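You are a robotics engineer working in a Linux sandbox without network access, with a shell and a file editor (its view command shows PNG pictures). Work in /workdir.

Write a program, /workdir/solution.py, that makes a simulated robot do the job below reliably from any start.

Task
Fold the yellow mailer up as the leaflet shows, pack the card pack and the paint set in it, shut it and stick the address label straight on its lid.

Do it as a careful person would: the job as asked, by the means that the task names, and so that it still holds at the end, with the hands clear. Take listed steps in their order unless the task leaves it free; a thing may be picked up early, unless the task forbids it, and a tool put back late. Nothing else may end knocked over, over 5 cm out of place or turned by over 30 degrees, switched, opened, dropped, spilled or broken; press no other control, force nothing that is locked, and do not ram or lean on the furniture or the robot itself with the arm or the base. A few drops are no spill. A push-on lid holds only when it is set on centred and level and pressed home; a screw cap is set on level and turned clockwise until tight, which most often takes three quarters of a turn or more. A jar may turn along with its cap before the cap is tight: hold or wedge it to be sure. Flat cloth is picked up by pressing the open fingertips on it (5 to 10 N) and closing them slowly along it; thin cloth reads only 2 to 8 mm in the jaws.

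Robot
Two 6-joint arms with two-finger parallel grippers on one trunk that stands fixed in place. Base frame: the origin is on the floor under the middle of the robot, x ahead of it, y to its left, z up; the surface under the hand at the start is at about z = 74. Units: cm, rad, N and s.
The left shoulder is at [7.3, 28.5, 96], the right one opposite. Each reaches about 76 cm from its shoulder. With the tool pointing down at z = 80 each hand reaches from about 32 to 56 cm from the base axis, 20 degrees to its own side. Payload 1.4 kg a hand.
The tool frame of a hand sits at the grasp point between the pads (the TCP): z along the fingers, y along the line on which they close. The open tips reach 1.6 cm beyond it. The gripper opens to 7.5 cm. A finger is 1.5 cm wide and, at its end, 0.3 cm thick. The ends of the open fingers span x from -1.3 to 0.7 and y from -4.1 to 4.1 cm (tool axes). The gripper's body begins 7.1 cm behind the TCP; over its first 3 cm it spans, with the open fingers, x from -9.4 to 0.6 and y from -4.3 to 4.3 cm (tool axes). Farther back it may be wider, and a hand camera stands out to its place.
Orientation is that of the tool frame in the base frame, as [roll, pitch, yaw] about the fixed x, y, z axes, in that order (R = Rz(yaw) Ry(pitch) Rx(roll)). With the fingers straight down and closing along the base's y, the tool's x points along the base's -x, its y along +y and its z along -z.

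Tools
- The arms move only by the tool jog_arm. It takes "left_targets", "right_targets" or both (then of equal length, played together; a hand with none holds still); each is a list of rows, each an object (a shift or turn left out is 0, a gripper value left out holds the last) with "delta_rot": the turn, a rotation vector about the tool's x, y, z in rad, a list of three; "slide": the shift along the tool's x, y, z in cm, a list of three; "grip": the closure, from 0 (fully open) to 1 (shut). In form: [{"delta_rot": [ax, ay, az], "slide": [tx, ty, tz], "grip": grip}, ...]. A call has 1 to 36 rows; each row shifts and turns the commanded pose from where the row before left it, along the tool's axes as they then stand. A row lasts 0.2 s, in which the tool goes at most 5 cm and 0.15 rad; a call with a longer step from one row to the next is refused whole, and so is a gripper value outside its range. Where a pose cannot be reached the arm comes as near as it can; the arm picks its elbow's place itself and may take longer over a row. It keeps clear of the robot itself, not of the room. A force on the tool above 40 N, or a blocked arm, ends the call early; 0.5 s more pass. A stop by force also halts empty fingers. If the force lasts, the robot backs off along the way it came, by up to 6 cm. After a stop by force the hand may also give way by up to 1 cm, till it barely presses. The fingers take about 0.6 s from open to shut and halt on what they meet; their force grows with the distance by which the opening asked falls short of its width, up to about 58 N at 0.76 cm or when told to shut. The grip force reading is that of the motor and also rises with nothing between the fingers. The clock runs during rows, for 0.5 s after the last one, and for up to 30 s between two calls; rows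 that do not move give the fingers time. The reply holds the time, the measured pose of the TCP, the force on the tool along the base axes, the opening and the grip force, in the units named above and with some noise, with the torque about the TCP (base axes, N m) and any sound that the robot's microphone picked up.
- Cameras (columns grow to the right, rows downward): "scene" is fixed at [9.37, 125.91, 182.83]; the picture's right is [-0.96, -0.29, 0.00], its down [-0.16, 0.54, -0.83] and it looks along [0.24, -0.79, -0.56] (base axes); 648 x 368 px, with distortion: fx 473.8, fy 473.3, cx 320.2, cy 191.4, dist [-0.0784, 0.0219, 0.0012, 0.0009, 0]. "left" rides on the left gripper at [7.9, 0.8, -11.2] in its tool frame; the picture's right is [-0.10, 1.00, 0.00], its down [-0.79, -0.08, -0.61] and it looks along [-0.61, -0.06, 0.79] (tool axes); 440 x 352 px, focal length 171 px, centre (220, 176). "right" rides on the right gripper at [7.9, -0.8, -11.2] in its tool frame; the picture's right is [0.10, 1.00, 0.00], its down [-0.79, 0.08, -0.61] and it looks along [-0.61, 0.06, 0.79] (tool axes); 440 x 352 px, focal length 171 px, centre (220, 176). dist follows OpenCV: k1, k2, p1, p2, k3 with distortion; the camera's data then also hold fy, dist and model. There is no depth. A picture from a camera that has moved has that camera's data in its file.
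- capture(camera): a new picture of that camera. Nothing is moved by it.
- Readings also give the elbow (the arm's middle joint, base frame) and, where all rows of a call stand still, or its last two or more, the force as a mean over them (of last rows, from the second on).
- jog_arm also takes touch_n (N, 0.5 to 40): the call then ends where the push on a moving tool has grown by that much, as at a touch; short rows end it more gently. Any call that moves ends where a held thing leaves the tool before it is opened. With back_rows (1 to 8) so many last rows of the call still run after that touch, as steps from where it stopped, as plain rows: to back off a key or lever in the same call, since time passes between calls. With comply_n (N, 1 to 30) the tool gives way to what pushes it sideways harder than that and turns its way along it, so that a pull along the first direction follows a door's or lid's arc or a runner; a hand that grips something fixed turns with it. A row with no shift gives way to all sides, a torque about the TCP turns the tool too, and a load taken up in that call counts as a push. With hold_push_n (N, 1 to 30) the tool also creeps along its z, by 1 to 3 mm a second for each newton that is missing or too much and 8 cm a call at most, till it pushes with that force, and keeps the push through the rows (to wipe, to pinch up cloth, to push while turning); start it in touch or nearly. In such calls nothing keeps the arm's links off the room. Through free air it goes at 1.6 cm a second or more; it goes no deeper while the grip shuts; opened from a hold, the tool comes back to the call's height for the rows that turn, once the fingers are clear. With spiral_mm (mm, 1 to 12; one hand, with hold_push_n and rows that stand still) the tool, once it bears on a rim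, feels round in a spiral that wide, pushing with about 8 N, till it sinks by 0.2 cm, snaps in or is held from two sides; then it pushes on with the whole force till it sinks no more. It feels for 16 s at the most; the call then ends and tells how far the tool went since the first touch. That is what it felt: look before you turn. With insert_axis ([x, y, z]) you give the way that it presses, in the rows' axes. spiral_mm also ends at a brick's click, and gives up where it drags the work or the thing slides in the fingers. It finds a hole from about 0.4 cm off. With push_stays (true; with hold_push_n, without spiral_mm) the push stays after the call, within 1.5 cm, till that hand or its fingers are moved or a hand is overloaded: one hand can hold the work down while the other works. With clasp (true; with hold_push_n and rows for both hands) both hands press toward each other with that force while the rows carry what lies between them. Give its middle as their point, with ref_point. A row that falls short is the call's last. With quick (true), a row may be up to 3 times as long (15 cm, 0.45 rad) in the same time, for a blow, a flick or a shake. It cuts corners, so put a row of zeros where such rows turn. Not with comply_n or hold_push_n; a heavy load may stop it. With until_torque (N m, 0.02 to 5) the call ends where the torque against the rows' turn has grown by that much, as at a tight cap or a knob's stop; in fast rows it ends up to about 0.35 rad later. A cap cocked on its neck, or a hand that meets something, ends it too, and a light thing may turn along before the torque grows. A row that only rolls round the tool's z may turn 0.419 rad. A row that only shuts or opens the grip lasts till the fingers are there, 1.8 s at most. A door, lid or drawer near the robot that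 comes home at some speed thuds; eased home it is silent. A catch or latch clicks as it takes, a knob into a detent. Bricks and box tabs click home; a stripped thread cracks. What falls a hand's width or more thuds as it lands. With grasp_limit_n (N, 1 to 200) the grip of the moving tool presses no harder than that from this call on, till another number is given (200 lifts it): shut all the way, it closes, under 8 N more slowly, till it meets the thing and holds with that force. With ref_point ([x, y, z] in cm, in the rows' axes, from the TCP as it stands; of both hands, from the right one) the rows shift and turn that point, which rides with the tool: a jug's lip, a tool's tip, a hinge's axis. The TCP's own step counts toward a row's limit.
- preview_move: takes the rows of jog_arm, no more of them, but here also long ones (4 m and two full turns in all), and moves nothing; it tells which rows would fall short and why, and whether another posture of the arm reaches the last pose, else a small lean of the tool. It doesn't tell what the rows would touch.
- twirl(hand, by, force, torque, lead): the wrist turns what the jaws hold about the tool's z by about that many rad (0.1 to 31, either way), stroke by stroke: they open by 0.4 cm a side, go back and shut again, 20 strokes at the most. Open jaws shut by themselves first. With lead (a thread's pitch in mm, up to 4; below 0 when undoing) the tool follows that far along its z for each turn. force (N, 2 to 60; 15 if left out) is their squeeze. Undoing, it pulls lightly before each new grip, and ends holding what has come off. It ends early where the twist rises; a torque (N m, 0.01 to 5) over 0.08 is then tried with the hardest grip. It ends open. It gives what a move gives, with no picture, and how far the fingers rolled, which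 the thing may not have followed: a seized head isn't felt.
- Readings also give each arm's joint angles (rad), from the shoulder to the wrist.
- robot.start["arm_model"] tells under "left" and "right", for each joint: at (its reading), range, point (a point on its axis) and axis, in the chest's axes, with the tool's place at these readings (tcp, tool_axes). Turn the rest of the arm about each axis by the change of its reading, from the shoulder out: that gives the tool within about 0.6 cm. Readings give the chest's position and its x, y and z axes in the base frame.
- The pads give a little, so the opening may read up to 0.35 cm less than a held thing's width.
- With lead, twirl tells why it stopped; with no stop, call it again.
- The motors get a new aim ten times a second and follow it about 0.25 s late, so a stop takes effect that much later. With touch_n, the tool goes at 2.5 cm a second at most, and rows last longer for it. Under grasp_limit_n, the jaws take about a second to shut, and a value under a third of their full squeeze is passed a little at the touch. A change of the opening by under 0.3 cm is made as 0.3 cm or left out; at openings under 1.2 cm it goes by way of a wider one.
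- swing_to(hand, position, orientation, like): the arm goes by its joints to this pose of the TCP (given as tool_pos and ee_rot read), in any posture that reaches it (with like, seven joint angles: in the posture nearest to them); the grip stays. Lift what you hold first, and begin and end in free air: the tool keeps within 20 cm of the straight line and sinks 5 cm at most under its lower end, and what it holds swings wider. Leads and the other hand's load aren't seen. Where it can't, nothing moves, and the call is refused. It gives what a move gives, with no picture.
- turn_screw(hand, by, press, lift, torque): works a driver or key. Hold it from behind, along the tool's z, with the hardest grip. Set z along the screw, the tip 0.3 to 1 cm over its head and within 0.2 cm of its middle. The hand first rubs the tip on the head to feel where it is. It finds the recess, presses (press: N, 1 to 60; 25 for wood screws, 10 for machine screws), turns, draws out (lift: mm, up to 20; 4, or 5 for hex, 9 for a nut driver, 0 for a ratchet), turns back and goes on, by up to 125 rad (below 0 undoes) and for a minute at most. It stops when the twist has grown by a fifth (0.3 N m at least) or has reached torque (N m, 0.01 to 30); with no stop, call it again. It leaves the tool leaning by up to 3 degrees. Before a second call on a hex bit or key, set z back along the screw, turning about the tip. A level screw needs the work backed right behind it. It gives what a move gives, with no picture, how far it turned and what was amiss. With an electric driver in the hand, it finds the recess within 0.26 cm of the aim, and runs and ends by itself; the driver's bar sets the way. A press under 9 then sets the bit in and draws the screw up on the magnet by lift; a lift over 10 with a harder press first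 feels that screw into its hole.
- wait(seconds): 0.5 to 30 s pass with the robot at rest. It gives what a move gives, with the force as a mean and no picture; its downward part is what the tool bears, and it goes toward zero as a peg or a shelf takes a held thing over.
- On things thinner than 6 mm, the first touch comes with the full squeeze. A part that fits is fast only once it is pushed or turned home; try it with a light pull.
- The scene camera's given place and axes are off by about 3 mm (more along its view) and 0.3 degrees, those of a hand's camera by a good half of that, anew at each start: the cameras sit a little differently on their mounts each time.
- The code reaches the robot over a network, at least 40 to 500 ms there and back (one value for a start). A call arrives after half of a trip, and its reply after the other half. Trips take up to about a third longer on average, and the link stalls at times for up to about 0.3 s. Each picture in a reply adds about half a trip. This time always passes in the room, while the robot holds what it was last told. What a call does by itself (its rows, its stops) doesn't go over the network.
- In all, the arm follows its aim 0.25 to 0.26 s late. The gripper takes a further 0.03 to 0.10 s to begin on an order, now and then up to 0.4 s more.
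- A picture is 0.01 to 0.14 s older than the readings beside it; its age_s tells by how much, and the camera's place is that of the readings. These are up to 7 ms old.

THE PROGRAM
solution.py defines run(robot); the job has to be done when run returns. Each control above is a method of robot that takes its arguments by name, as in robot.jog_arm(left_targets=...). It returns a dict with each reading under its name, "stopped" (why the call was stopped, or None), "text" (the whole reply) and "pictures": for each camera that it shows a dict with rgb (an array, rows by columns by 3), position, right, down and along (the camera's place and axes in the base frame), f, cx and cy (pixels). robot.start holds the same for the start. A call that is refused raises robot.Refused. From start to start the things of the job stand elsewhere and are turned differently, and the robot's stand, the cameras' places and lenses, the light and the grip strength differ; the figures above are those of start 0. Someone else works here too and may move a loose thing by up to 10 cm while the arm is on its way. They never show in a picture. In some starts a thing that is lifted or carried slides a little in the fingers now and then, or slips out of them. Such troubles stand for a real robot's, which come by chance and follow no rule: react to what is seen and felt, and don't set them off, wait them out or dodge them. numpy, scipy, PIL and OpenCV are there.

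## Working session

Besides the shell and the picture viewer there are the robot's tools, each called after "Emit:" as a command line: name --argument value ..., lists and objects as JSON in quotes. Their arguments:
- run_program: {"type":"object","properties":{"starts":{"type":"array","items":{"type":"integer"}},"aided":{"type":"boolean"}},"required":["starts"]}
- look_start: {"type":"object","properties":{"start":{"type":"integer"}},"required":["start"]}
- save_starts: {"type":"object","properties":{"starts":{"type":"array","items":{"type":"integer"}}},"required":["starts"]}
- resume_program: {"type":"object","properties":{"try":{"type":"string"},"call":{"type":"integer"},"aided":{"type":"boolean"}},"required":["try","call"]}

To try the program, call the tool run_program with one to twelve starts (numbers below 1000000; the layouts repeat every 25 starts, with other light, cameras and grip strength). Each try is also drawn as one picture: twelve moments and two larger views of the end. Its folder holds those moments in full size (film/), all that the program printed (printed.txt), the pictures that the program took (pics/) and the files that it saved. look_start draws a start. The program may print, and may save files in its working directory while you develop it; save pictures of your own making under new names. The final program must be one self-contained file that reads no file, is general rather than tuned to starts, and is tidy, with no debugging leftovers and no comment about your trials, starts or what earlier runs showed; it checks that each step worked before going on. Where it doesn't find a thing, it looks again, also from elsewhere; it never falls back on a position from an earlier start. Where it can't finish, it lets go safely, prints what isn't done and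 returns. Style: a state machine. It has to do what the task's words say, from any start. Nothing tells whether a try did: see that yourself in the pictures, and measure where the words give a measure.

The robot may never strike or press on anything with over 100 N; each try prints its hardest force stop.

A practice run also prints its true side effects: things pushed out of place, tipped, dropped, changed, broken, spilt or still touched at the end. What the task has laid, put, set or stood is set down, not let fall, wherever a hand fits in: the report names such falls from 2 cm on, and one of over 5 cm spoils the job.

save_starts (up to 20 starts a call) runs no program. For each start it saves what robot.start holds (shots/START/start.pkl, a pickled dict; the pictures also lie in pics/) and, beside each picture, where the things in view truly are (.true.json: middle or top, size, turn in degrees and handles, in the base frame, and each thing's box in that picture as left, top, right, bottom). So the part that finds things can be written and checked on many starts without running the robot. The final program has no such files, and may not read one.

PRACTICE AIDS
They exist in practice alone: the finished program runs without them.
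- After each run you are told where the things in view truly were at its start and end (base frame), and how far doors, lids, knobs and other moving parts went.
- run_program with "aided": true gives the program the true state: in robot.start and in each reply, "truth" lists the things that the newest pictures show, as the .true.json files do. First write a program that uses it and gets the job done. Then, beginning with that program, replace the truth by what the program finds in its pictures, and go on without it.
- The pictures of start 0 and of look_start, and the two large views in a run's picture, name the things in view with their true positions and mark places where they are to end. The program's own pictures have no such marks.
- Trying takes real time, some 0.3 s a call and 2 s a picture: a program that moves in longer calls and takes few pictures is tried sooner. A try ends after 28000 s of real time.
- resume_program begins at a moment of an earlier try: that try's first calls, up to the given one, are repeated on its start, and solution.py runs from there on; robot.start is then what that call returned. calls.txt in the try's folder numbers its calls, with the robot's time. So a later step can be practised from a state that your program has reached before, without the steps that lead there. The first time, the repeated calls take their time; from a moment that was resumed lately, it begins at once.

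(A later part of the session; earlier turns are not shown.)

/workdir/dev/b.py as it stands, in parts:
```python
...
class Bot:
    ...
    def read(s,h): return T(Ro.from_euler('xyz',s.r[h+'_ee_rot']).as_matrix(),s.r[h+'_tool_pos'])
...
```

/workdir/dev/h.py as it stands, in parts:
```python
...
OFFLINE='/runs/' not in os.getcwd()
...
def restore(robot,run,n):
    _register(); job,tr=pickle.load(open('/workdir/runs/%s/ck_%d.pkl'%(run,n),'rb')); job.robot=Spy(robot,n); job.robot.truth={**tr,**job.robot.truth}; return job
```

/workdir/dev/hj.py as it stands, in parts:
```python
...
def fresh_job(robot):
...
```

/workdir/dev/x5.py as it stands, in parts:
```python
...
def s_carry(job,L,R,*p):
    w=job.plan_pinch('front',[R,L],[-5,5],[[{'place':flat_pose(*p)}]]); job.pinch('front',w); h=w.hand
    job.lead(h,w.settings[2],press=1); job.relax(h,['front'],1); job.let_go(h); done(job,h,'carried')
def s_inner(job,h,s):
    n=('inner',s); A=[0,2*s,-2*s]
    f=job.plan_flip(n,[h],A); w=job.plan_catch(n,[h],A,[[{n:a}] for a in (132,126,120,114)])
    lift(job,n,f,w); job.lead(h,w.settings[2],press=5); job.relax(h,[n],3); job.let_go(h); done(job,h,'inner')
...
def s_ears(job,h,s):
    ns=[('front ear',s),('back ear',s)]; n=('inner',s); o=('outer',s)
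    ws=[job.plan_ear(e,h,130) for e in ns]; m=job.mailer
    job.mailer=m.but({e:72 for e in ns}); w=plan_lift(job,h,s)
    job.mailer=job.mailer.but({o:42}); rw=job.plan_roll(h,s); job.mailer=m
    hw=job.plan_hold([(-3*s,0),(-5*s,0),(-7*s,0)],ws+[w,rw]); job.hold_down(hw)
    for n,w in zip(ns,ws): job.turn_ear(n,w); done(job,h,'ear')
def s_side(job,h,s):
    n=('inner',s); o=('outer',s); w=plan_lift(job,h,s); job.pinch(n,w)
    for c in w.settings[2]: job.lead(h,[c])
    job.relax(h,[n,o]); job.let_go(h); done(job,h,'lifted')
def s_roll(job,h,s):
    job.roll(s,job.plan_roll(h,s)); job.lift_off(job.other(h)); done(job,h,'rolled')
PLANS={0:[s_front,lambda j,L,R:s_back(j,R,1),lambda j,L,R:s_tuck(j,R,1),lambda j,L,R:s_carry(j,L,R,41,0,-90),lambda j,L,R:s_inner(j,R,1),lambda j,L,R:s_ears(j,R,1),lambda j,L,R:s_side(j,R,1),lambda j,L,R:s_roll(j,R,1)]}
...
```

```bash
cd /workdir; cat src/d_fold.py
```

```text
# ---------------------------------------------------------------- working flaps

# A way to do something: the hand, its (pose, opening, mailer) at key moments, its settings, its cost.
Way = namedtuple('Way', 'hand keys settings cost')
WIDTH = {name: ((outline - crease[:2]) @ away[:2]).max() for name, (_, crease, away, outline) in PANELS.items()}
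INSET, ROOT, GAPE = 1.0, 1.5, 4.6
LENGTH = {name: np.ptp(outline @ away[1::-1]) for name, (_, _, away, outline) in PANELS.items()}
SPRING = 0.00022    # N m for each degree and each centimetre of a crease


def back_off(M, by):
    return M @ pose(None, (0, 0, -by))


def span(begin, end, step):
    return np.linspace(begin, end, int(abs(end - begin) / step) + 2)


def unfold(mailer, story):
    """The states that a list of changes (flap angles, or 'place') leads through."""
    for change in story:
        mailer = mailer.but(change)
        yield mailer


def between(a, b, t):
    return Mailer(blend(a.place, b.place, t), {name: a.angles[name] * (1 - t) + b.angles[name] * t for name in NAMES})


def milestones(mailer, story):
    """The states of a story from its start on, with one more between every two."""
    states = [mailer, *unfold(mailer, story)]
    return states + [between(a, b, 0.5) for a, b in zip(states, states[1:])]


def grasp(name, stance, depth):
    """Tool pose in a flap's frame with so much of the flap between the fingers."""
    along, slant, facing = stance
    R = turn(X, -90) @ turn(Y, slant) @ aim(-Z, facing * X)
    return tip_at(R, (along, max(WIDTH[name] - depth, ROOT) + 0.6 * abs(sind(slant)), 0))


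class Folder(Arms):
    """The ways of getting hold of a flap and bending it."""

    def choose(self, ways, touching, what, partner=None):
        """The way with the most room for its cost; room beyond 2 cm counts for little.

        The other arm counts as an obstacle if it has to stay where it is."""
        def score(room, cost):
            return np.minimum(np.minimum(room, 1.6 + 0.2 * room), 2.8) - cost

        best, best_score = None, -np.inf
        for hand in dict.fromkeys(way.hand for way in ways):
            mine = [way for way in ways if way.hand is hand]
            other = self.other(hand).balls() if partner is None and self.other(hand).busy else partner
            poses = np.array([[key[0] for key in way.keys] for way in mine])
            costs, rooms = np.array([way.cost for way in mine]), hand.room(poses).min(1)
            order = np.argsort(-score(rooms, costs), kind='stable')
            for i in range(0, len(order), 12):
                some = [k for k in order[i:i + 12] if rooms[k] > 0 and score(rooms[k], costs[k]) > best_score]
                if not some:
                    continue
                keys = [key for k in some for key in mine[k].keys]
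                gaps = self.clearance(hand, poses[some].reshape(-1, 4, 4), np.array([key[1] for key in keys]),
                                      np.array([key[2].frames for key in keys]), touching, other)
                for k, room in zip(some, np.minimum(rooms[some], gaps.reshape(len(some), -1).min(1))):
                    if room > 0 and score(room, costs[k]) > best_score:
                        best, best_score = mine[k], score(room, costs[k])
        if best is None:
            raise Trouble('no room to ' + what)
        return best._replace(cost=2.8 - best_score)

    def park(self, hand):
        goal = pose(aim(vec(0.15, -0.25 * hand.side, -1), vec(-1, 0.8 * hand.side, 0)), (31, 30 * hand.side, 95))
        if distance(hand.target.pose, goal)[0] > 1:
            self.travel(hand, goal)

    def arrive(self, way, opening):
        """Bring a hand to the first pose of a way and look at the mailer from there."""
        other = self.other(way.hand)
        if not other.busy:
            self.park(other)
        self.travel(way.hand, way.keys[0][0], opening)
        before = self.mailer.place
        self.look(way.hand)
        shift, angle = distance(before, self.mailer.place)
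        if shift > 2 or angle > 0.12:
            raise Trouble('the mailer has moved')

    # -- raising a flap from the table

    def astride(self, name, stance, inset, lean, opening):
        """Jaws astride a crease, one fingertip on the card `inset` inside it, leaning inward about that tip."""
        along, slant, facing = stance
        frame = self.mailer.flap(name, 0)
        R = frame[:3, :3] @ turn(X, lean) @ turn(Y, slant) @ aim(-Z, facing * X)
        return tip_at(R, apply(frame, (along, -inset, CARD / 2 + 0.4 * abs(sind(slant)))), facing * opening / 2)

    def pinning(self, name, stance, inset, lean, opening, force=16):
        return pressing(self.astride(name, stance, inset, lean, opening), opening, -force * Z, stance[2] * opening / 2)

    def underneath(self, name, stance, steep, rest):
        """Half-open jaws with the outer finger under the edge of a raised flap, and how deep that edge is in them."""
        flap = self.mailer.flap(name, steep)
        edge = apply(self.mailer.flap(name, rest), (0, WIDTH[name], -CARD / 2))
        depth = min((edge[2] - TABLE - 0.35 - 0.6 * abs(sind(stance[1]))) / sind(steep), 2.2)
        M = shifted(flap @ grasp(name, stance, depth), edge - apply(flap, (0, WIDTH[name], -GAPE / 2)))
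        return M, depth

    def plan_flip(self, name, hands, alongs):
        ways, raised = [], {lean: self.mailer.but({name: lean}) for lean in (48, 42, 36, 30)}
        for stance in product(alongs, (0, 12, -12, 25, -25), (1, -1)):
            start = self.astride(name, stance, INSET, 0, OPEN)
            for lean, state in raised.items():
                keys = [(shifted(start, 5 * Z), OPEN, self.mailer), (start, OPEN, self.mailer),
                        (self.astride(name, stance, INSET, lean, OPEN), OPEN, state)]
                ways += [Way(hand, keys, (stance, lean), abs(stance[1]) / 40 + (48 - lean) / 20) for hand in hands]
        parent = PANELS[name][0]
        return self.choose(ways, ['table', name, parent, PANELS[parent][0]], 'flip a flap')

    def plan_catch(self, name, hands, alongs, stories, depth=2.0):
        """A stance in which to catch a flipped flap, and then to lead it through one of the stories."""
        ways, out = [], self.mailer.flap(name, 0)[:3, 1]
        for steep in (55, 63, 70, 77):
            plots = [milestones(self.mailer.but({name: steep}), story) for story in stories]
            for stance in product(alongs, (0, 12, -12, 25, -25), (1, -1)):
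                M, hold = shifted(self.underneath(name, stance, steep, 18)[0], out), grasp(name, stance, depth)
                for rank, states in enumerate(plots):
                    keys = [(shifted(M, 5 * Z), GAPE, self.mailer), (M, GAPE, self.mailer)]
                    keys += [(state.flap(name) @ hold, CARD, state) for state in states]
                    cost = abs(stance[1]) / 40 + (steep - 55) / 20 + 0.2 * rank
                    ways += [Way(hand, keys, (stance, steep, stories[rank]), cost) for hand in hands]
        parent = PANELS[name][0]
        return self.choose(ways, ['table', name, parent, PANELS[parent][0]], 'catch a flap')

    def flip(self, name, way, press=16, squeeze=13, step=3.5):
        """Pin the card with one finger, catch the flap's edge with the other and tip the hand over."""
        hand, (stance, lean) = way.hand, way.settings
        at = partial(self.pinning, name, stance, INSET, force=press)
        reach = WIDTH[name] * cosd(self.mailer.angles[name]) + INSET
        asked = reach - 2.4
        self.move(hand, Target(shifted(at(-3, OPEN).pose, 0.7 * Z), OPEN))
        self.settle(hand)
        self.move(hand, at(-3, OPEN, force=0), at(-3, OPEN), speed=0.7)
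        self.play({hand: [at(-3, reach)._replace(opening=asked)]}, grasp_limit_n=squeeze)
        self.clench(hand)
        caught = hand.opening
        self.play({hand: [at(angle, caught - 1.2 * angle / 42)._replace(opening=asked) for angle in span(0, lean, step)]})
        held = hand.opening > asked + 0.35
        hand.target = hand.target._replace(opening=hand.opening)
        self.move(hand, at(lean - 12, OPEN, force=4), Target(shifted(at(5, OPEN).pose, 2.5 * Z)), spin=0.14)
        return held

    def catch(self, name, way):
        """Pinch the edge of a flap that stands a little off the table, and stand it up."""
        hand, (stance, steep, _) = way.hand, way.settings
        self.arrive(way, GAPE)
        rest, out = self.mailer.angles[name], self.mailer.flap(name, 0)[:3, 1]
        M, depth = self.underneath(name, stance, steep, rest)
        self.move(hand, Target(shifted(M, 1.2 * out + 2.5 * Z), GAPE), shifted(M, 1.2 * out), spin=0.14)
        self.settle(hand, 0.2)
        near = depth * np.tan(np.radians(steep - rest)) + 0.6
        closed = shifted(M, (near - GAPE) / 2 * self.mailer.flap(name, steep)[:3, 2])
        self.move(hand, M, Target(closed, near), speed=0.6)
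        self.move(hand, Target(shifted(closed, 0.5 * out), 0), grasp_limit_n=12)
        self.mailer, self.rests = self.mailer.but({name: steep}), dict(self.mailer.angles)
        self.grip(hand, name, grasp(name, stance, depth))

    def deepen(self, hand, stance):
        """With the mailer held down, slide the jaws on to the root of the pinched flap."""
        name, hold = hand.busy
        deep, frame = grasp(name, stance, WIDTH[name]), self.mailer.flap(name)
        self.move(hand, Target(frame @ hold, 1.6), Target(frame @ deep, 1.6), speed=1.2)
        self.grip(hand, name, deep)

    def clench(self, hand):
        """Wait until closing jaws stand still."""
        for _ in range(4):
            before = hand.opening
            self.wait(0.5)
            if abs(hand.opening - before) < 0.06:
                return

    # -- pinching a flap that stands free

    def around(self, name, hold, angle):
        """Jaws that are set for a flap at `angle`, with the flap's edge midway between them."""
        edge = lambda a: apply(self.mailer.flap(name, a), (0, WIDTH[name], 0))
        return shifted(self.mailer.flap(name, angle) @ hold, edge(None) - edge(angle))

    def plan_pinch(self, name, hands, alongs, stories, bends=(0, 20, 40), depth=2.6):
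        ways = []
        for bend in bends:
            angle = self.mailer.angles[name] + bend
            plots = [milestones(self.mailer.but({name: angle}), story) for story in stories]
            for stance in product(alongs, (0, 15, -15, 30, -30), (1, -1)):
                hold = grasp(name, stance, depth)
                M = self.around(name, hold, angle)
                for rank, states in enumerate(plots):
                    keys = [(back_off(M, depth + 3.5), 6.5, self.mailer), (M, 6.5, self.mailer)]
                    keys += [(state.flap(name) @ hold, CARD, state) for state in states]
                    cost = abs(stance[1]) / 60 + abs(bend) / 100 + 0.2 * rank
                    ways += [Way(hand, keys, (hold, angle, stories[rank]), cost) for hand in hands]
        return self.choose(ways, [name], 'pinch a flap')

    def pinch(self, name, way):
        hand, (hold, angle, _) = way.hand, way.settings
        self.arrive(way, 6.5)
        M = self.around(name, hold, angle)
        self.move(hand, back_off(M, 5), M)
        self.move(hand, Target(M, 0), grasp_limit_n=12)
        self.mailer, self.rests = self.mailer.but({name: angle}), dict(self.mailer.angles)
        self.grip(hand, name, hold)

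    # -- leading a pinched flap

    def grip(self, hand, name, hold):
        M = self.mailer.flap(name) @ hold
        self.move(hand, Target(M, 0), speed=0.7, grasp_limit_n=45)
        self.clench(hand)
        if not 0.12 < hand.opening < 0.8:
            raise Trouble('the flap is not between the fingers')
        hand.busy = name, hold

    def bending(self, mailer, name, point, press):
        """Force and moment at a point of a flap that keep its creases bent.

        With `press`, the flap also has to hold the mailer down with that force."""
        screws, moments = [], []
        while name != 'base':
            angle, frame = mailer.angles[name], mailer.flap(name)
            give = 7 + 0.42 * abs(angle)
            self.rests[name] = np.clip(self.rests[name], angle - give, angle + give)
            if name[0] != 'rim':
                screws.append(np.r_[np.cross(frame[:3, 0], point - frame[:3, 3]) / 100, frame[:3, 0]])
                moments.append(SPRING * LENGTH[name] * (angle - self.rests[name]))
            name = PANELS[name][0]
        down = vec(0, 0, -press, 0, 0, 0)
        scale = vec(0.3, 0.3, 0, 0.04, 0.04, 0.04) if press else np.repeat((1, 0.04), 3)
        return down + scale * np.linalg.lstsq(np.array(screws) * scale, moments - np.array(screws) @ down, rcond=0.05)[0]

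    def lead(self, hand, story, press=0):
        """Take the pinched flap through a story."""
        name, hold = hand.busy
        targets = []
        for state in unfold(self.mailer, story):
            shift, angle = distance(self.mailer.flap(name) @ hold, state.flap(name) @ hold)
            for t in span(0, 1, 1 / (max(angle / 0.07, shift / 1.2) + 0.1))[1:]:
                now = between(self.mailer, state, t)
                M = now.flap(name) @ hold
                targets.append(Target(M, 0, self.bending(now, name, M[:3, 3], press)))
            self.mailer = state
        self.move(hand, *targets)

    def relax(self, hand, names, press=0):
        """Ease the creases back to where they will rest."""
        self.lead(hand, [{name: self.rests[name] for name in names}], press)

    def let_go(self, hand):
        M, hand.busy = hand.target.pose, None
        self.move(hand, Target(M, 0), Target(M, 3), Target(M, 3), back_off(M, 7))

    # -- holding the mailer down

    def plan_hold(self, spots, besides):
        """Shut fingers on a spot of the mailer, out of the way that the other hand will work in."""
        hand = self.other(besides[0].hand)
        keys = [key for way in besides for key in way.keys]
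        partner = arm_balls(-hand.side, np.array([key[0] for key in keys]), np.array([key[1] for key in keys]))
        ways = []
        for (rank, spot), ahead, inward, roll in product(enumerate(spots), (0, 0.3, 0.6), (0, 0.3, 0.6, 0.9), range(-90, 91, 30)):
            R = aim(vec(ahead, -inward * hand.side, -1), turn(Z, roll) @ -X)
            M = tip_at(R, apply(self.mailer.place, (*spot, CARD + 0.1)))
            states = [besides[0].keys[0][2]] + [way.keys[len(way.keys) // 2][2] for way in besides]
            ways.append(Way(hand, [(shifted(M, 6 * Z), 0.5, self.mailer)] + [(M, 0.5, state) for state in states],
                            inv(self.mailer.place) @ M, 0.6 * np.hypot(ahead, inward) + 0.2 * rank))
        return self.choose(ways, ['table', 'base', ('outer', -hand.side)], 'hold the mailer down', partner=partner)

    def hold_down(self, way, force=18):
        hand = way.hand
        self.arrive(way, 0.5)
        M = self.mailer.place @ way.settings
        self.move(hand, shifted(M, 0.7 * Z), M, pressing(M, 0.5, -force * Z), speed=1.5)
        hand.busy = True

    def lift_off(self, hand):
        M, hand.busy = hand.target.pose, None
        self.move(hand, M, shifted(M, 7 * Z))

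    # -- turning an ear in

    def behind(self, mailer, name, R, spot):
        """Shut fingers that just touch the outer face of a flap, their tips near a spot of it."""
        M = tip_at(R, apply(mailer.flap(name), (*spot, 0)))
        balls = HAND_BALLS[:FINGERS]
        local = in_frames(mailer.frames, apply(M, balls[:, :3]))
        index = NAMES.index(name)
        near = beside_panels(local)[index] < 0.5
        return shifted(M, -(local[index, :, 2] + balls[:, 3])[near].max() * mailer.frames[index][:3, 2])

    def plan_ear(self, name, hand, angle):
        wall, side = PANELS[name][0], name[1]
        rest, begin = self.mailer.angles[wall], self.mailer.angles[name]
        low = 0.4 * side * (1 if wall == 'back' else -1)
        states = [self.mailer.but({name: a, wall: rest - 12 * np.clip((a - 90) / 60, 0, 1)}) for a in span(begin - 14, angle, 14)]
        ways = []
        for ahead, inward, roll in product((0, 0.2, 0.4), (0, 0.2, 0.4), range(-90, 91, 30)):
            R = aim(vec(ahead, -inward * hand.side, -1), turn(Z, roll) @ -X)
            keys = [(self.behind(state, name, R, (low, 4.0)), 0, state) for state in states]
            keys.insert(0, (shifted(keys[0][0], 5 * Z), 0, self.mailer))
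            ways.append(Way(hand, keys[:2] + keys[3:-1:3] + keys[-1:], (R, low, angle), np.hypot(ahead, inward)))
        return self.choose(ways, [name], 'turn an ear in')

    def turn_ear(self, name, way):
        hand, (R, low, angle) = way.hand, way.settings
        self.arrive(way, 0)
        wall = PANELS[name][0]
        rest, begin = self.mailer.angles[wall], self.mailer.angles[name]

        def at(a, force):
            state = self.mailer.but({name: a, wall: rest - 12 * np.clip((a - 90) / 60, 0, 1)})
            return pressing(self.behind(state, name, R, (low, 4.0)), 0, force * state.flap(name)[:3, 2])

        self.move(hand, shifted(at(begin - 14, 0).pose, 4 * Z), at(begin - 14, 0), *(at(a, 1.5) for a in span(begin, angle, 12)))
        self.wait(1)
        self.move(hand, *(at(a, 0) for a in span(angle, 72, 18)[1:]), shifted(at(72, 0).pose, 6 * Z))
        self.mailer = self.mailer.but({name: 0.56 * angle})

    # -- rolling a side wall over

    def cup(self, side, stance, outer, bent, lean, slack):
        """Jaws round a side wall: one fingertip on the inner wall, the other `slack` cm outside the outer wall."""
        along, slant, facing = stance
        rim = np.clip((bent - 135) * 2, 0, 90)
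        mailer = self.mailer.but({('outer', side): outer, ('rim', side): rim, ('inner', side): bent - rim})
        R = mailer.flap(('outer', side), 0)[:3, :3] @ turn(X, -lean) @ turn(Y, -slant * side) @ aim(-Z, facing * X)
        touch = apply(mailer.flap(('inner', side)), (along * side, 3.9, -CARD / 2))
        corner = apply(mailer.flap(('rim', side)), (0, 0, 0))
        opening = min(facing * R[:, 1] @ (touch - corner) + CARD / 2 + slack, OPEN)
        return tip_at(R, touch, facing * opening / 2), opening, mailer

    def cup_path(self, side, stance, step):
        outer = self.mailer.angles['outer', side]
        bent = self.mailer.angles['rim', side] + self.mailer.angles['inner', side]
        stages = [(outer - 5, bent - 10, 45, 3.0), ((outer + 90) / 2, max(bent, 88), 35, 1.4), (91, max(bent, 112), 15, 0.8),
                  (91, 140, 0, 0), (91, 180, 0, 0)]
        keys = [self.cup(side, stance, *(vec(*a) * (1 - t) + vec(*b) * t))
                for a, b in zip(stages, stages[1:]) for t in np.arange(0, 1, step)] + [self.cup(side, stance, *stages[-1])]
        return [(back_off(keys[0][0], 5), keys[0][1], self.mailer)] + keys

    def plan_roll(self, hand, side):
        ways = [Way(hand, self.cup_path(side, stance, 1), stance, abs(stance[1]) / 50 + abs(stance[0]) / 5)
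                for stance in product((0, 1), (0, 10, 20, 30, -10), (1, -1))]
        touching = ['table', 'base'] + [(part, side) for part in ('outer', 'rim', 'inner', 'front ear', 'back ear', 'wing')]
        return self.choose(ways, touching, 'roll a side wall')

    def roll(self, side, way):
        """Stand the outer wall up, fold the inner wall down over the ears and squeeze it home."""
        hand = way.hand
        self.arrive(way, way.keys[0][1])
        keys = self.cup_path(side, way.settings, 0.2)
        targets = [pressing(M, opening, -2.5 * mailer.flap(('outer', side))[:3, 1] * (i > 2))
                   for i, (M, opening, mailer) in enumerate(keys)]
        for i in range(0, len(targets), 3):
            self.move(hand, *targets[i:i + 3], grasp_limit_n=15)
        M = keys[-1][0]
        if hand.opening < 3:
            self.move(hand, Target(M, 0), grasp_limit_n=45)
            self.move(hand, pressing(M, 0, -12 * Z), pressing(M, 0, -12 * Z))
        self.move(hand, Target(M, hand.opening), Target(M, OPEN))
        self.move(hand, back_off(M, 8))
```

```bash
cd /workdir; cat dev/h.py dev/hj.py dev/x5.py dev/mk dev/o dev/lg
```

```text
# ======================= dev harness
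import builtins, os, pickle, sys, types
np.set_printoptions(precision=2, suppress=True, linewidth=170)
CAL={1: [-0.00926, -0.00993, 0.01169, -0.03934, -0.02908, 0.07549, -0.00068, 0.00033, -0.00071, 0.08975, 0.12275, -0.22972, 0.0025, -0.01045, 0.00102, -0.48844, 0.34111, 0.36686, 0.0, 0.00123, -0.00084, 0.00912, 0.01441, 0.0054], -1: [-0.00312, -0.00151, 0.01235, 0.01452, -0.00227, -0.01853, -0.00055, -0.00209, -0.00033, 0.10462, 0.05762, 0.2576, -0.00373, -0.02199, 0.00616, 0.95048, 0.142, 0.32079, 0.0, 0.00088, -0.00039, 0.00841, 0.0115, 0.00685]}
OFFLINE='/runs/' not in os.getcwd()
START=0 if OFFLINE else int(os.getcwd().split('start')[-1]); VAR=START//25
def print(*a,**k):
    if OFFLINE: return builtins.print(*a,**k)
    with open('out.txt','a') as f: builtins.print(*a,file=f,**k)
TN={'front wall':'front','back wall':'back','lid':'lid','tuck flap':'tuck'}
for _s,_w in((1,'right'),(-1,'left')):
    for _a,_b in(('front ear','front ear'),('back ear','back ear'),('lid wing','wing'),('outer wall','outer'),('wall top','rim'),('inner wall','inner')): TN[_w+' '+_a]=(_b,_s)
def short(n): return n[:2] if isinstance(n,str) else 'LR'[n[1]>0]+''.join(w[0] for w in n[0].split())
def show_angles(A): return ' '.join('%s=%.0f'%(short(n),v) for n,v in A.items() if abs(v)>1.4)
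class Spy:
    "counts calls, keeps the newest truth, logs"
    def __init__(s,robot,n=0):
        s.robot=robot; s.n=n; s.start=robot.start; s.Refused=robot.Refused; s.truth={}; s.job=None; s.fresh={}; s.time=0; s.note(robot.start)
    def note(s,r):
        s.last=r; s.time=r.get('time',s.time); s.fresh={t['name']:t for t in r.get('truth',[])}; s.truth.update(s.fresh)
    def __getattr__(s,name):
        f=getattr(s.robot,name)
        def g(**k):
            r=f(**k); s.n+=1; s.note(r); return r
        return g
    def angles(s,fresh=False): return {TN[n[14:]]:t['now'] for n,t in (s.fresh if fresh else s.truth).items() if 'now' in t and n[14:] in TN}
    def mailer(s):
        t=s.truth['yellow mailer']; m=Mailer(flat_pose(*t['centre'][:2],t['yaw']),s.angles())
        P=[(TN[n[14:]],u['centre']) for n,u in s.fresh.items() if 'now' in u]
        if len(P)>3 and t['tilt']<2:
            c=lambda n:np.r_[(PANELS[n][3].min(0)+PANELS[n][3].max(0))/2,.15]
            L=np.array([apply(inv(m.place)@m.frames[NAMES.index(n)],c(n)) for n,_ in P])[:,:2]; W=np.array([p for _,p in P])[:,:2]
            L=L-L.mean(0); W=W-W.mean(0); yaw=np.degrees(np.arctan2((L[:,0]*W[:,1]-L[:,1]*W[:,0]).sum(),(L*W).sum()))
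            m=m.but({'place':flat_pose(*t['centre'][:2],t['yaw']+np.clip(wrap(yaw-t['yaw']),-.5,.5))})
        return m
_play=Arms.play
VERBOSE=True
def _logged(self,paths,**o):
    stop=_play(self,paths,**o); sp=self.robot; r=sp.last
    if VERBOSE or stop:
        B=self.mailer.place if self.mailer else np.eye(4); out='#%d %.0fs'%(sp.n,sp.time)
        for h in paths:
            M=h.pose; W=paths[h][-1].pose
            out+=' %s %s miss %s %.1f° F %s o%.2f'%(h.name[0],apply(inv(B)@M,(0,0,TIP)).round(1),(B[:3,:3].T@(apply(M,(0,0,TIP))-apply(W,(0,0,TIP)))).round(2),np.degrees(distance(M,W)[1]),(B[:3,:3].T@r[h.name+'_wrist_force']).round(),h.opening)
        extra=[l for l in r['text'].split('\n') if not l.startswith(('left','right','chest','time','truth','stopped')) or 'short' in l]
        A=sp.angles(True); old=getattr(self,'_shown',{}); ch={n:v for n,v in A.items() if abs(v-old.get(n,0))>1.5}; self._shown={**old,**ch}
        out+=' '+' '.join('%s=%.0f'%(short(n),v) for n,v in ch.items())
        t=sp.fresh.get('yellow mailer')
        if t:
            D=inv(B)@flat_pose(*t['centre'][:2],t['yaw'],t['centre'][2]-.15)
            if np.linalg.norm(D[:3,3])>.25 or abs(yaw_of(D))>1.1 or t['tilt']>1: out+=' |box %.1f %.1f %.1f %.0f° t%.0f'%(*D[:3,3],yaw_of(D),t['tilt'])
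        print(' '.join(out.split()).replace(' miss ',' m').replace('. ',' ').replace('.]',']').replace('[ ','['),stop or '',*extra)
    return stop
Arms.play=_logged
def _register():
    m=types.ModuleType('sol'); sys.modules['sol']=m
    for k,v in list(globals().items()):
        if isinstance(v,type) and v.__module__ in(__name__,'sol'): v.__module__='sol'; setattr(m,k,v)
def checkpoint(job,tag=''):
    if OFFLINE: return
    _register(); sp=job.robot; job.robot=None; pickle.dump((job,sp.truth),open('ck_%d.pkl'%sp.n,'wb')); job.robot=sp
    print('== CK %d %s t=%.0f'%(sp.n,tag,sp.time),show_angles(sp.angles()))
def restore(robot,run,n):
    _register(); job,tr=pickle.load(open('/workdir/runs/%s/ck_%d.pkl'%(run,n),'rb')); job.robot=Spy(robot,n); job.robot.truth={**tr,**job.robot.truth}; return job

class Job(Folder):
    def look(self,hand=None,*a,**k):
        sp=self.robot
        if OFFLINE: return
        cam=hand.name if hand else 'scene'
        r=sp.capture(camera=cam)
        self.mailer=sp.mailer()
        save_shot(self,cam,r)
def save_shot(job,cam,r):
    sp=job.robot
    pickle.dump(dict(cam=cam,pic=r['pictures'][cam],truth=dict(sp.truth),fresh=list(sp.fresh),hands={s:(h.q,h.opening,h.load,h.read) for s,h in job.hands.items()}),open('shot_%03d.pkl'%sp.n,'wb'))
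def fresh_job(robot):
    job=Job(Spy(robot)); sp=job.robot
    for s,h in job.hands.items(): h.errors=np.array(CAL[s]); h.rebase()
    if OFFLINE: sp.truth.update(TRUTH)
    job.mailer=sp.mailer(); T=sp.truth
    L=flat_pose(*T['address label']['centre'][:2],T['address label']['yaw'])
    job.obstacles['feeder']=block(L@pose(None,(0,2.6,0)),(12,14.4,7.5))
    a,b=T['card pack'],T['paint set']
    job.obstacles['goods']=block(flat_pose(*((vec(*a['centre'])+b['centre'])/2)[:2],a['yaw']-3.5),(13,21,2.9))
    return job
def run(robot):
    try: main(robot)
    except Trouble as e: print('TROUBLE',e)

_choose=Folder.choose
QUIET=False
def eases(self,w,touching,partner):
    P=np.array([k[0] for k in w.keys]); o=self.other(w.hand); p=o.balls() if partner is None and o.busy else partner
    return np.minimum(w.hand.room(P),self.clearance(w.hand,P,np.array([k[1] for k in w.keys]),np.array([k[2].frames for k in w.keys]),touching,p)),p
def _ch(self,ways,touching,what,partner=None):
    if QUIET: return _choose(self,ways,touching,what,partner)
    try: w=_choose(self,ways,touching,what,partner)
    except Trouble:
        w=max(ways,key=lambda w:eases(self,w,touching,partner)[0].min()); e,p=eases(self,w,touching,partner); j=int(np.argmin(e)); print('  best',e.round(1),w.hand.name,desc(w.settings),why(self,w.hand,*w.keys[j],touching,p)); raise
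    e,p=eases(self,w,touching,partner); j=int(np.argmin(e))
    print(' >',what,w.hand.name,desc(w.settings),'cost %.1f'%w.cost,'k%d'%j,why(self,w.hand,*w.keys[j],touching,p)); return w
def why(self,hand,M,o,m,touching,partner):
    q,mg=inverse(hand.side,M); q=q-hand.errors[:6]; r=np.minimum(q-LIMITS[:,0],LIMITS[:,1]-q); out=[(20*(r.min()-.06),'j%d'%(r.argmin()+1)),(2*mg-1.2,'reach')]
    C=arm_balls(hand.side,M,o); F=FINGERS
    for n,ob in self.obstacles.items():
        g=outside(ob,C)-RADII
        if n in touching: g[:F]=99
        out.append((g.min(),'%s/%s'%(n,ball(g.argmin()))))
    g=panel_gaps(m.frames,C)-RADII; g[[n in touching for n in NAMES],:F]=99; a,b=np.unravel_index(g.argmin(),g.shape); out.append((g.min(),'%s/%s'%(short(NAMES[a]),ball(b))))
    if partner is not None: out.append(((cdist(C,partner.reshape(-1,3))-RADII[:,None]-np.resize(RADII,partner.size//3)).min()-1,'other'))
    return ' '.join('%s:%.1f'%(n,v) for v,n in sorted(out)[:2])
def ball(i):
    F=2*len(FINGER)
    return 'finger%d'%(i%len(FINGER)) if i<F else 'body' if i<F+10 else 'cam' if i<F+14 else 'link%d'%(i-F-14)
def desc(s):
    if isinstance(s,np.ndarray) and s.shape==(4,4) and abs(s[2,2])>.5: return 'xy %.1f %.1f yaw %.0f tilt %.0f'%(s[0,3],s[1,3],yaw_of(s),np.degrees(np.arccos(abs(s[2,2]))))
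    if isinstance(s,np.ndarray) and s.shape==(4,4): return 'at %.1f %.1f slant %.0f f%d'%(s[0,3],s[1,3],np.degrees(np.arctan2(-s[0,2],-s[1,2])),np.sign(np.cross(Z,s[:3,2])@s[:3,0]))
    if isinstance(s,np.ndarray) and s.shape==(3,3): return 'yaw %.0f tilt %.0f'%(yaw_of(s),np.degrees(np.arccos(abs(s[2,2]))))
    if isinstance(s,dict): return ' '.join('%s=%.0f'%(short(n),v) for n,v in s.items() if n!='place')
    if isinstance(s,(tuple,list)): return '('+', '.join(desc(x) for x in s)+')'
    return str(s)
Folder.choose=_ch

def done(job,h,tag):
    job.look(h); print(' =>',tag,show_angles(job.mailer.angles),job.mailer.place[:2,3],round(yaw_of(job.mailer.place))); checkpoint(job,tag)
def lift(job,n,f,w):
    need=max(14,w.settings[1]-48)
    if job.mailer.angles[n]<need: job.arrive(f,OPEN)
    for k in range(5):
        if job.mailer.angles[n]>need: break
        held=job.flip(n,f); job.look(f.hand); print(' flip',held,job.mailer.angles[n])
        if OFFLINE: job.mailer=job.mailer.but({n:30})
    checkpoint(job,'flipped')
    job.catch(n,w)
    if job.other(w.hand).busy: job.deepen(w.hand,w.settings[0])
def s_front(job,L,R):
    place=flat_pose(35,-2,-108); A=[-4.5,4.5,-7,7]
    f=job.plan_flip('front',[R,L],A); w=job.plan_catch('front',[R,L],A,[[{'place':place},{'front':a}] for a in (145,138,131,124)]); h=w.hand
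    lift(job,'front',f,w)
    job.lead(h,w.settings[2][:1],press=1); job.lead(h,w.settings[2][1:],press=6); job.relax(h,['front'],3); job.let_go(h); done(job,h,'front')
def s_back(job,h,s):
    n=('wing',s)
    st=[[{n:wa,'back':45},{'back':b,n:wb}] for b in (105,95,85) for wa,wb in ((45,45),(30,15))]
    f=job.plan_flip(n,[h],[-.5*s,0]); w=job.plan_catch(n,[h],[-.5*s,0],st,9)
    hw=job.plan_hold([(-3*s,-2),(-5*s,-2),(-7*s,-2)],[f,w])
    job.hold_down(hw); lift(job,n,f,w)
    for c in w.settings[2]: job.lead(h,[c])
    job.relax(h,['back',n]); job.let_go(h); done(job,h,'back')
def s_tuck(job,h,s):
    st=[[{'back':75,'tuck':t},{'back':105,'tuck':u},{'back':b,'tuck':u}] for b in (142,135) for t,u in ((35,10),(50,25),(20,5))]
    o=job.other(h); o.busy=None
    w=job.plan_pinch('tuck',[h],[0,4,-4],st,bends=(30,45,60)); o.busy=True; job.pinch('tuck',w)
    job.lead(h,w.settings[2][:1]); job.lift_off(o); job.park(o)
    for c in w.settings[2][1:]: job.lead(h,[c],press=5)
    job.relax(h,['back','tuck'],3); job.let_go(h); done(job,h,'tuck')
def s_carry(job,L,R,*p):
    w=job.plan_pinch('front',[R,L],[-5,5],[[{'place':flat_pose(*p)}]]); job.pinch('front',w); h=w.hand
    job.lead(h,w.settings[2],press=1); job.relax(h,['front'],1); job.let_go(h); done(job,h,'carried')
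def s_inner(job,h,s):
    n=('inner',s); A=[0,2*s,-2*s]
    f=job.plan_flip(n,[h],A); w=job.plan_catch(n,[h],A,[[{n:a}] for a in (132,126,120,114)])
    lift(job,n,f,w); job.lead(h,w.settings[2],press=5); job.relax(h,[n],3); job.let_go(h); done(job,h,'inner')
def plan_lift(job,h,s):
    n=('inner',s); o=('outer',s)
    return job.plan_pinch(n,[h],[0,2*s,-2*s],[[{o:45,n:a/2+20},{o:88,n:a-88}] for a in (128,120,112)],bends=(0,15,30),depth=3.5)
def s_ears(job,h,s):
    ns=[('front ear',s),('back ear',s)]; n=('inner',s); o=('outer',s)
    ws=[job.plan_ear(e,h,130) for e in ns]; m=job.mailer
    job.mailer=m.but({e:72 for e in ns}); w=plan_lift(job,h,s)
    job.mailer=job.mailer.but({o:42}); rw=job.plan_roll(h,s); job.mailer=m
    hw=job.plan_hold([(-3*s,0),(-5*s,0),(-7*s,0)],ws+[w,rw]); job.hold_down(hw)
    for n,w in zip(ns,ws): job.turn_ear(n,w); done(job,h,'ear')
def s_side(job,h,s):
    n=('inner',s); o=('outer',s); w=plan_lift(job,h,s); job.pinch(n,w)
    for c in w.settings[2]: job.lead(h,[c])
    job.relax(h,[n,o]); job.let_go(h); done(job,h,'lifted')
def s_roll(job,h,s):
    job.roll(s,job.plan_roll(h,s)); job.lift_off(job.other(h)); done(job,h,'rolled')
PLANS={0:[s_front,lambda j,L,R:s_back(j,R,1),lambda j,L,R:s_tuck(j,R,1),lambda j,L,R:s_carry(j,L,R,41,0,-90),lambda j,L,R:s_inner(j,R,1),lambda j,L,R:s_ears(j,R,1),lambda j,L,R:s_side(j,R,1),lambda j,L,R:s_roll(j,R,1)]}
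FROM=('031_start1',38,1)
def main(robot):
    job=restore(robot,*FROM[:2]) if FROM else fresh_job(robot); L,R=job.hands[1],job.hands[-1]
    for f in PLANS[VAR][FROM[2] if FROM else 0:]: f(job,L,R)
#!/bin/bash
cd /workdir; cat src/a_geo.py src/b_arm.py src/d_fold.py dev/h.py dev/hj.py "$@" > solution.py; python3 -c "import ast;ast.parse(open('solution.py').read())"
#!/bin/bash
cd /workdir/dev; python3 offrun.py src/a_geo.py src/b_arm.py src/d_fold.py dev/h.py dev/hj.py dev/$1 2>&1 | grep -v '^#' | cut -c1-260
#!/bin/bash
# lg run [from-pattern]
sed -n "/${2:-.}/,\$p" /workdir/runs/$1/out.txt | grep -v '^#.* o[0-9.]* $' | grep -v '^== CK.*XX' | cut -c1-150
```

```bash
cd /workdir; ls runs | tail -8; ls runs/032_start1 runs/032_start1/film; dev/lg 032_start1 | tail -50; cat dev/off.py dev/offrun.py
```

```text
027_start26
028_start1
028_start26
029_start1
029_start26
030_start1
031_start1
032_start1
runs/032_start1:
calls.txt
ck_65.pkl
ck_81.pkl
film
film.png
out.txt
pics
printed.txt
shot_041.pkl
shot_044.pkl
shot_055.pkl
shot_065.pkl
shot_067.pkl
shot_081.pkl
solution.py

runs/032_start1/film:
00_0s.png
01_13s.png
02_25s.png
03_34s.png
04_46s.png
05_62s.png
06_74s.png
07_86s.png
08_100s.png
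09_106s.png
10_120s.png
11_129s.png
 > flip a flap right ((0, 25, 1), 36) cost 1.6 k1 goods/finger3:3.9 tu/finger1:4.7
 > catch a flap right ((-0.5, -12, 1), 55, (Rw=30 ba=45, ba=95 Rw=15)) cost 2.8 k4 j3:0.9 trunk/link3:2.8
 > hold the mailer down left xy -3.4 -2.1 yaw -44 tilt 17 cost 0.8 k0 other:2.7 fr/finger0:4.9
#53 86s r [10 18.3 2.2] m[0.83 -0.18 0.27] 2.2° F [1 1 17] o4.79 Rw=41 
#54 88s r [10.8 18.6 3.2] m[-0.2 0.07 -0.14] 0.3° F [-2 3 -1] o7.48 Rw=12 
 flip True 12.2
#63 100s r [9.9 18 2.1] m[0.89 -0.45 0.35] 2.2° F [4 -2 16] o4.75 Rw=52 
#64 101s r [11 18.3 3.5] m[0.09 -0.19 0.24] 0.3° F [0 -1 -0] o7.50 Rw=22 
 flip True 22.0
== CK 65 flipped t=101 fr=73 Rw=22
#71 110s r [11.8 18.7 1.3] m[-0.15 -0.3 0.2 ] 1.4° F [0 -1 2] o1.15 Rw=20 
#72 112s r [10.4 18.7 3.5] m[0.13 -0.3 0.42] 1.9° F [1 0 1] o0.21 Rw=52 
#74 114s r [9.6 18.9 1.1] m[0.41 -0.07 -0.34] 0.8° F [2 -5 1] o1.57 Rw=38 
#75 116s r [9 18.9 1.6] m[-0.17 -0.05 0.13] 1.5° F [1 -0 3] o0.21 Rw=53 
#77 120s r [9.7 14.9 9.6] m[0.07 0.31 -0.42] 1.1° F [-1 4 -4] o0.21 Rw=31 ba=39 li=6 
#78 124s r [10.8 5.7 12.6] m[0.99 1.35 -0.56] 7.8° F [2 8 0] o0.22 Rw=16 ba=69 li=21 |box 0.3 -0.7 -0.1 -6° t0  the left forearm leant on something, u
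#79 127s r [9.9 14.2 9.9] m[0.24 0.06 -0.39] 1.7° F [-1 0 -2] o0.21 Rw=24 ba=44 li=4 |box 0.0 0.0 -0.1 -1° t0  the left forearm leant on something, up
#80 129s r [16.1 13 13.1] m[0.14 -0.05 -0.12] 0.7° F [-0 0 -2] o3.01 Rw=28 ba=31 |box 0.0 0.0 -0.1 -1° t0 
 => back fr=73 ba=31 li=4 Rw=28 [34.3 -1.7] -109
== CK 81 back t=129 fr=73 ba=31 Rw=28 li=4
  best [-0.   1.4  3.7  3.7  3.3  0.5  3.7  3.6  3.3] right (at 4.4 4.6 slant 15 f1, 60.1, (ba=75 tu=20, ba=105 tu=5, ba=135 tu=5)) reach:-0.0 j4:2.6
TROUBLE no room to pinch a flap
import sys,os,pickle,json
os.environ['OPENBLAS_NUM_THREADS']='1'
def load(*files):
    g={'__name__':'solmod'}; exec(compile(''.join(open('/workdir/'+f).read() for f in files),'sol','exec'),g); return g
class Refused(Exception): pass
class Fake:
    Refused=Refused
    def __init__(s,g,st=1):
        s.g=g; s.start={k:v for k,v in pickle.load(open(f'/workdir/shots/{st}/start.pkl','rb')).items()}; s.r=dict(s.start); s.r['stopped']=None; s.r['text']=''; s.r.pop('truth',None)
    def jog_arm(s,**k):
        g=s.g; Ro=g['Rotation']; r=s.r=dict(s.r); n=0
        for h in('left','right'):
            M=g['pose'](Ro.from_euler('xyz',r[h+'_ee_rot']).as_matrix(),r[h+'_tool_pos'])
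            for row in k.get(h+'_targets',[]):
                M=M@g['twist'](row['delta_rot']+row['slide']); r[h+'_opening']=max(.3,7.5*(1-row['grip'])); n=max(n,len(k[h+'_targets']))
            r[h+'_ee_rot']=Ro.from_matrix(M[:3,:3]).as_euler('xyz'); r[h+'_tool_pos']=M[:3,3]
        r['time']+=.2*n+.8; return r
    def wait(s,seconds): s.r['time']+=seconds; return s.r
def truth(s):
    T={}
    for c in ['scene','left','right']:
        for t in json.load(open(f'/workdir/shots/{s}/pics/000_{c}.true.json'))['things']: T[t['name']]=t
    return T
from off import *
import time
g=load(*sys.argv[1:]); st=int(os.environ.get('ST',1)); g['TRUTH']=truth(st); g['VAR']=int(os.environ.get('VAR',0)); t=time.time(); g['run'](Fake(g,st)); print('cpu',time.time()-t)
```

View /workdir/start0/pics/000_scene.png

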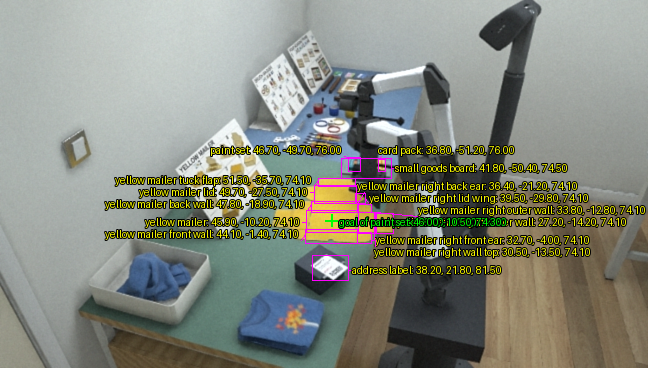

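View /workdir/runs/032_start1/film.png

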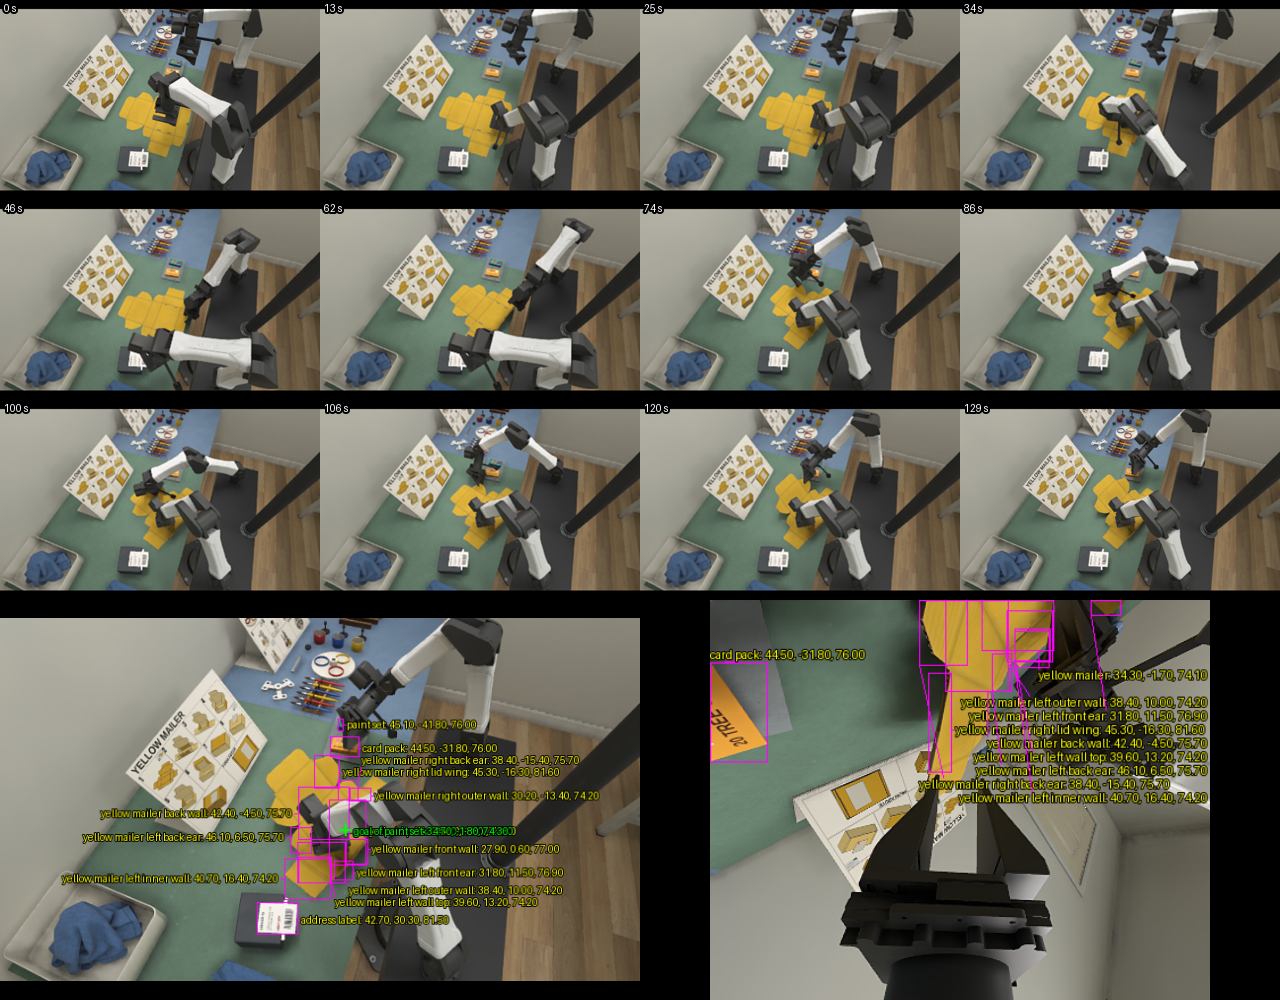

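```bash
cd /workdir; cat runs/032_start1/printed.txt | head; grep -n "leant" runs/032_start1/out.txt | cut -c100-330; sed -n 70,85p runs/032_start1/calls.txt | cut -c1-200; ls v | tail -30; ls runs/032_start1/pics
```

```text
.7 -0.1 -6° t0  the left forearm leant on something, up to 9 N
0 -0.1 -1° t0  the left forearm leant on something, up to 9 N
70 108.7 s jog_arm
71 110.2 s jog_arm
72 111.6 s jog_arm
73 112.8 s wait
74 114.2 s jog_arm
75 115.7 s jog_arm
76 116.8 s wait
77 120.0 s jog_arm
78 123.5 s jog_arm
79 126.6 s jog_arm
80 129.2 s jog_arm
81 129.4 s capture
a.png
all0.png
all1.png
all2.png
b.png
left.png
m.png
right.png
scene.png
048_right.json
048_right.png
052_left.json
052_left.png
056_right.json
056_right.png
069_right.json
069_right.png
081_right.json
081_right.png
083_right.json
083_right.png
101_right.json
101_right.png
```

```bash
cd /workdir; python3 - <<'E'
s=open('dev/x5.py').read()
s=s.replace("def s_ears(job,h,s):\n    ns=[('front ear',s),('back ear',s)]","def s_ears(job,h,s,walls=('front','back')):\n    ns=[(w+' ear',s) for w in walls]")
i=s.index('PLANS=')
s=s[:i]+'''PLANS={0:[s_front,lambda j,L,R:s_carry(j,L,R,41,0,-90),lambda j,L,R:s_inner(j,R,1),lambda j,L,R:s_ears(j,R,1,['front']),lambda j,L,R:s_side(j,R,1),lambda j,L,R:s_roll(j,R,1)]}
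FROM=('031_start1',38,1)
def main(robot):
    job=restore(robot,*FROM[:2]) if FROM and not OFFLINE else fresh_job(robot); L,R=job.hands[1],job.hands[-1]
    for f in PLANS[VAR][FROM[2] if FROM and not OFFLINE else 0:]: f(job,L,R)
'''
open('dev/x5.py','w').write(s)
E
cd dev; ./o x5.py; cd ..; dev/mk dev/x5.py; sed -n 36,44p runs/031_start1/calls.txt
```

```text
 > flip a flap left ((4.5, 25, 1), 48) cost 1.2 k2 j4:3.0 Lo/finger4:3.1
 > catch a flap right ((-4.5, 0, -1), 77, (, fr=131)) cost 3.3 k1 trunk/link1:1.0 Rfe/finger0:4.1
 flip False 0.0
 => front fr=69 [35. -2.] -108
 > pinch a flap left (at 5.0 5.0 slant -0 f1, 88.98, ()) cost 0.8 k2 Lfe/finger4:3.2 table/finger0:4.4
 => carried fr=69 [41.  0.] -90
 > flip a flap right ((2, 0, 1), 42) cost 0.9 k2 ba/finger6:3.1 j4:3.4
 > catch a flap right ((2, 12, 1), 63, (Ri=132)) cost 1.6 k1 goods/finger4:1.9 Rfe/finger0:5.6
 flip False 0.0
 => inner fr=69 Ri=70 [41.  0.] -90
 > turn an ear in right (yaw 150 tilt 0, -0.4, 130) cost 0.9 k1 table/finger0:1.9 fr/finger7:1.9
 > pinch a flap right (at -1.6 4.1 slant 15 f1, 84.56, (Ro=45 Ri=80, Ro=88 Ri=32)) cost 1.2 k1 table/finger0:2.8 Ro/finger0:3.2
 > roll a side wall right (0, 0, 1) cost 0.3 k5 Rr/body:4.5 table/body:11.0
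 > hold the mailer down left xy -5.8 -0.4 yaw -39 tilt 34 cost 1.4 k0 other:2.0 feeder/body:5.7
 => ear fr=69 Rfe=73 Ri=70 [41.  0.] -90
 > pinch a flap right (at -1.6 4.1 slant 15 f1, 84.56, (Ro=45 Ri=80, Ro=88 Ri=32)) cost 1.2 k1 table/finger0:2.8 Ro/finger0:3.2
 => lifted fr=69 Rfe=73 Ro=44 Ri=52 [41.  0.] -90
 > roll a side wall right (0, 0, 1) cost 0.3 k5 Rr/body:4.5 other:8.2
 => rolled fr=69 Rfe=73 Ro=44 Ri=52 [41.  0.] -90
cpu 2.104599714279175
36 59.1 s jog_arm
37 61.7 s jog_arm
38 61.9 s capture
39 64.3 s jog_arm
40 69.4 s jog_arm
41 69.5 s capture
42 71.8 s jog_arm
43 74.9 s jog_arm
44 75.0 s capture
```

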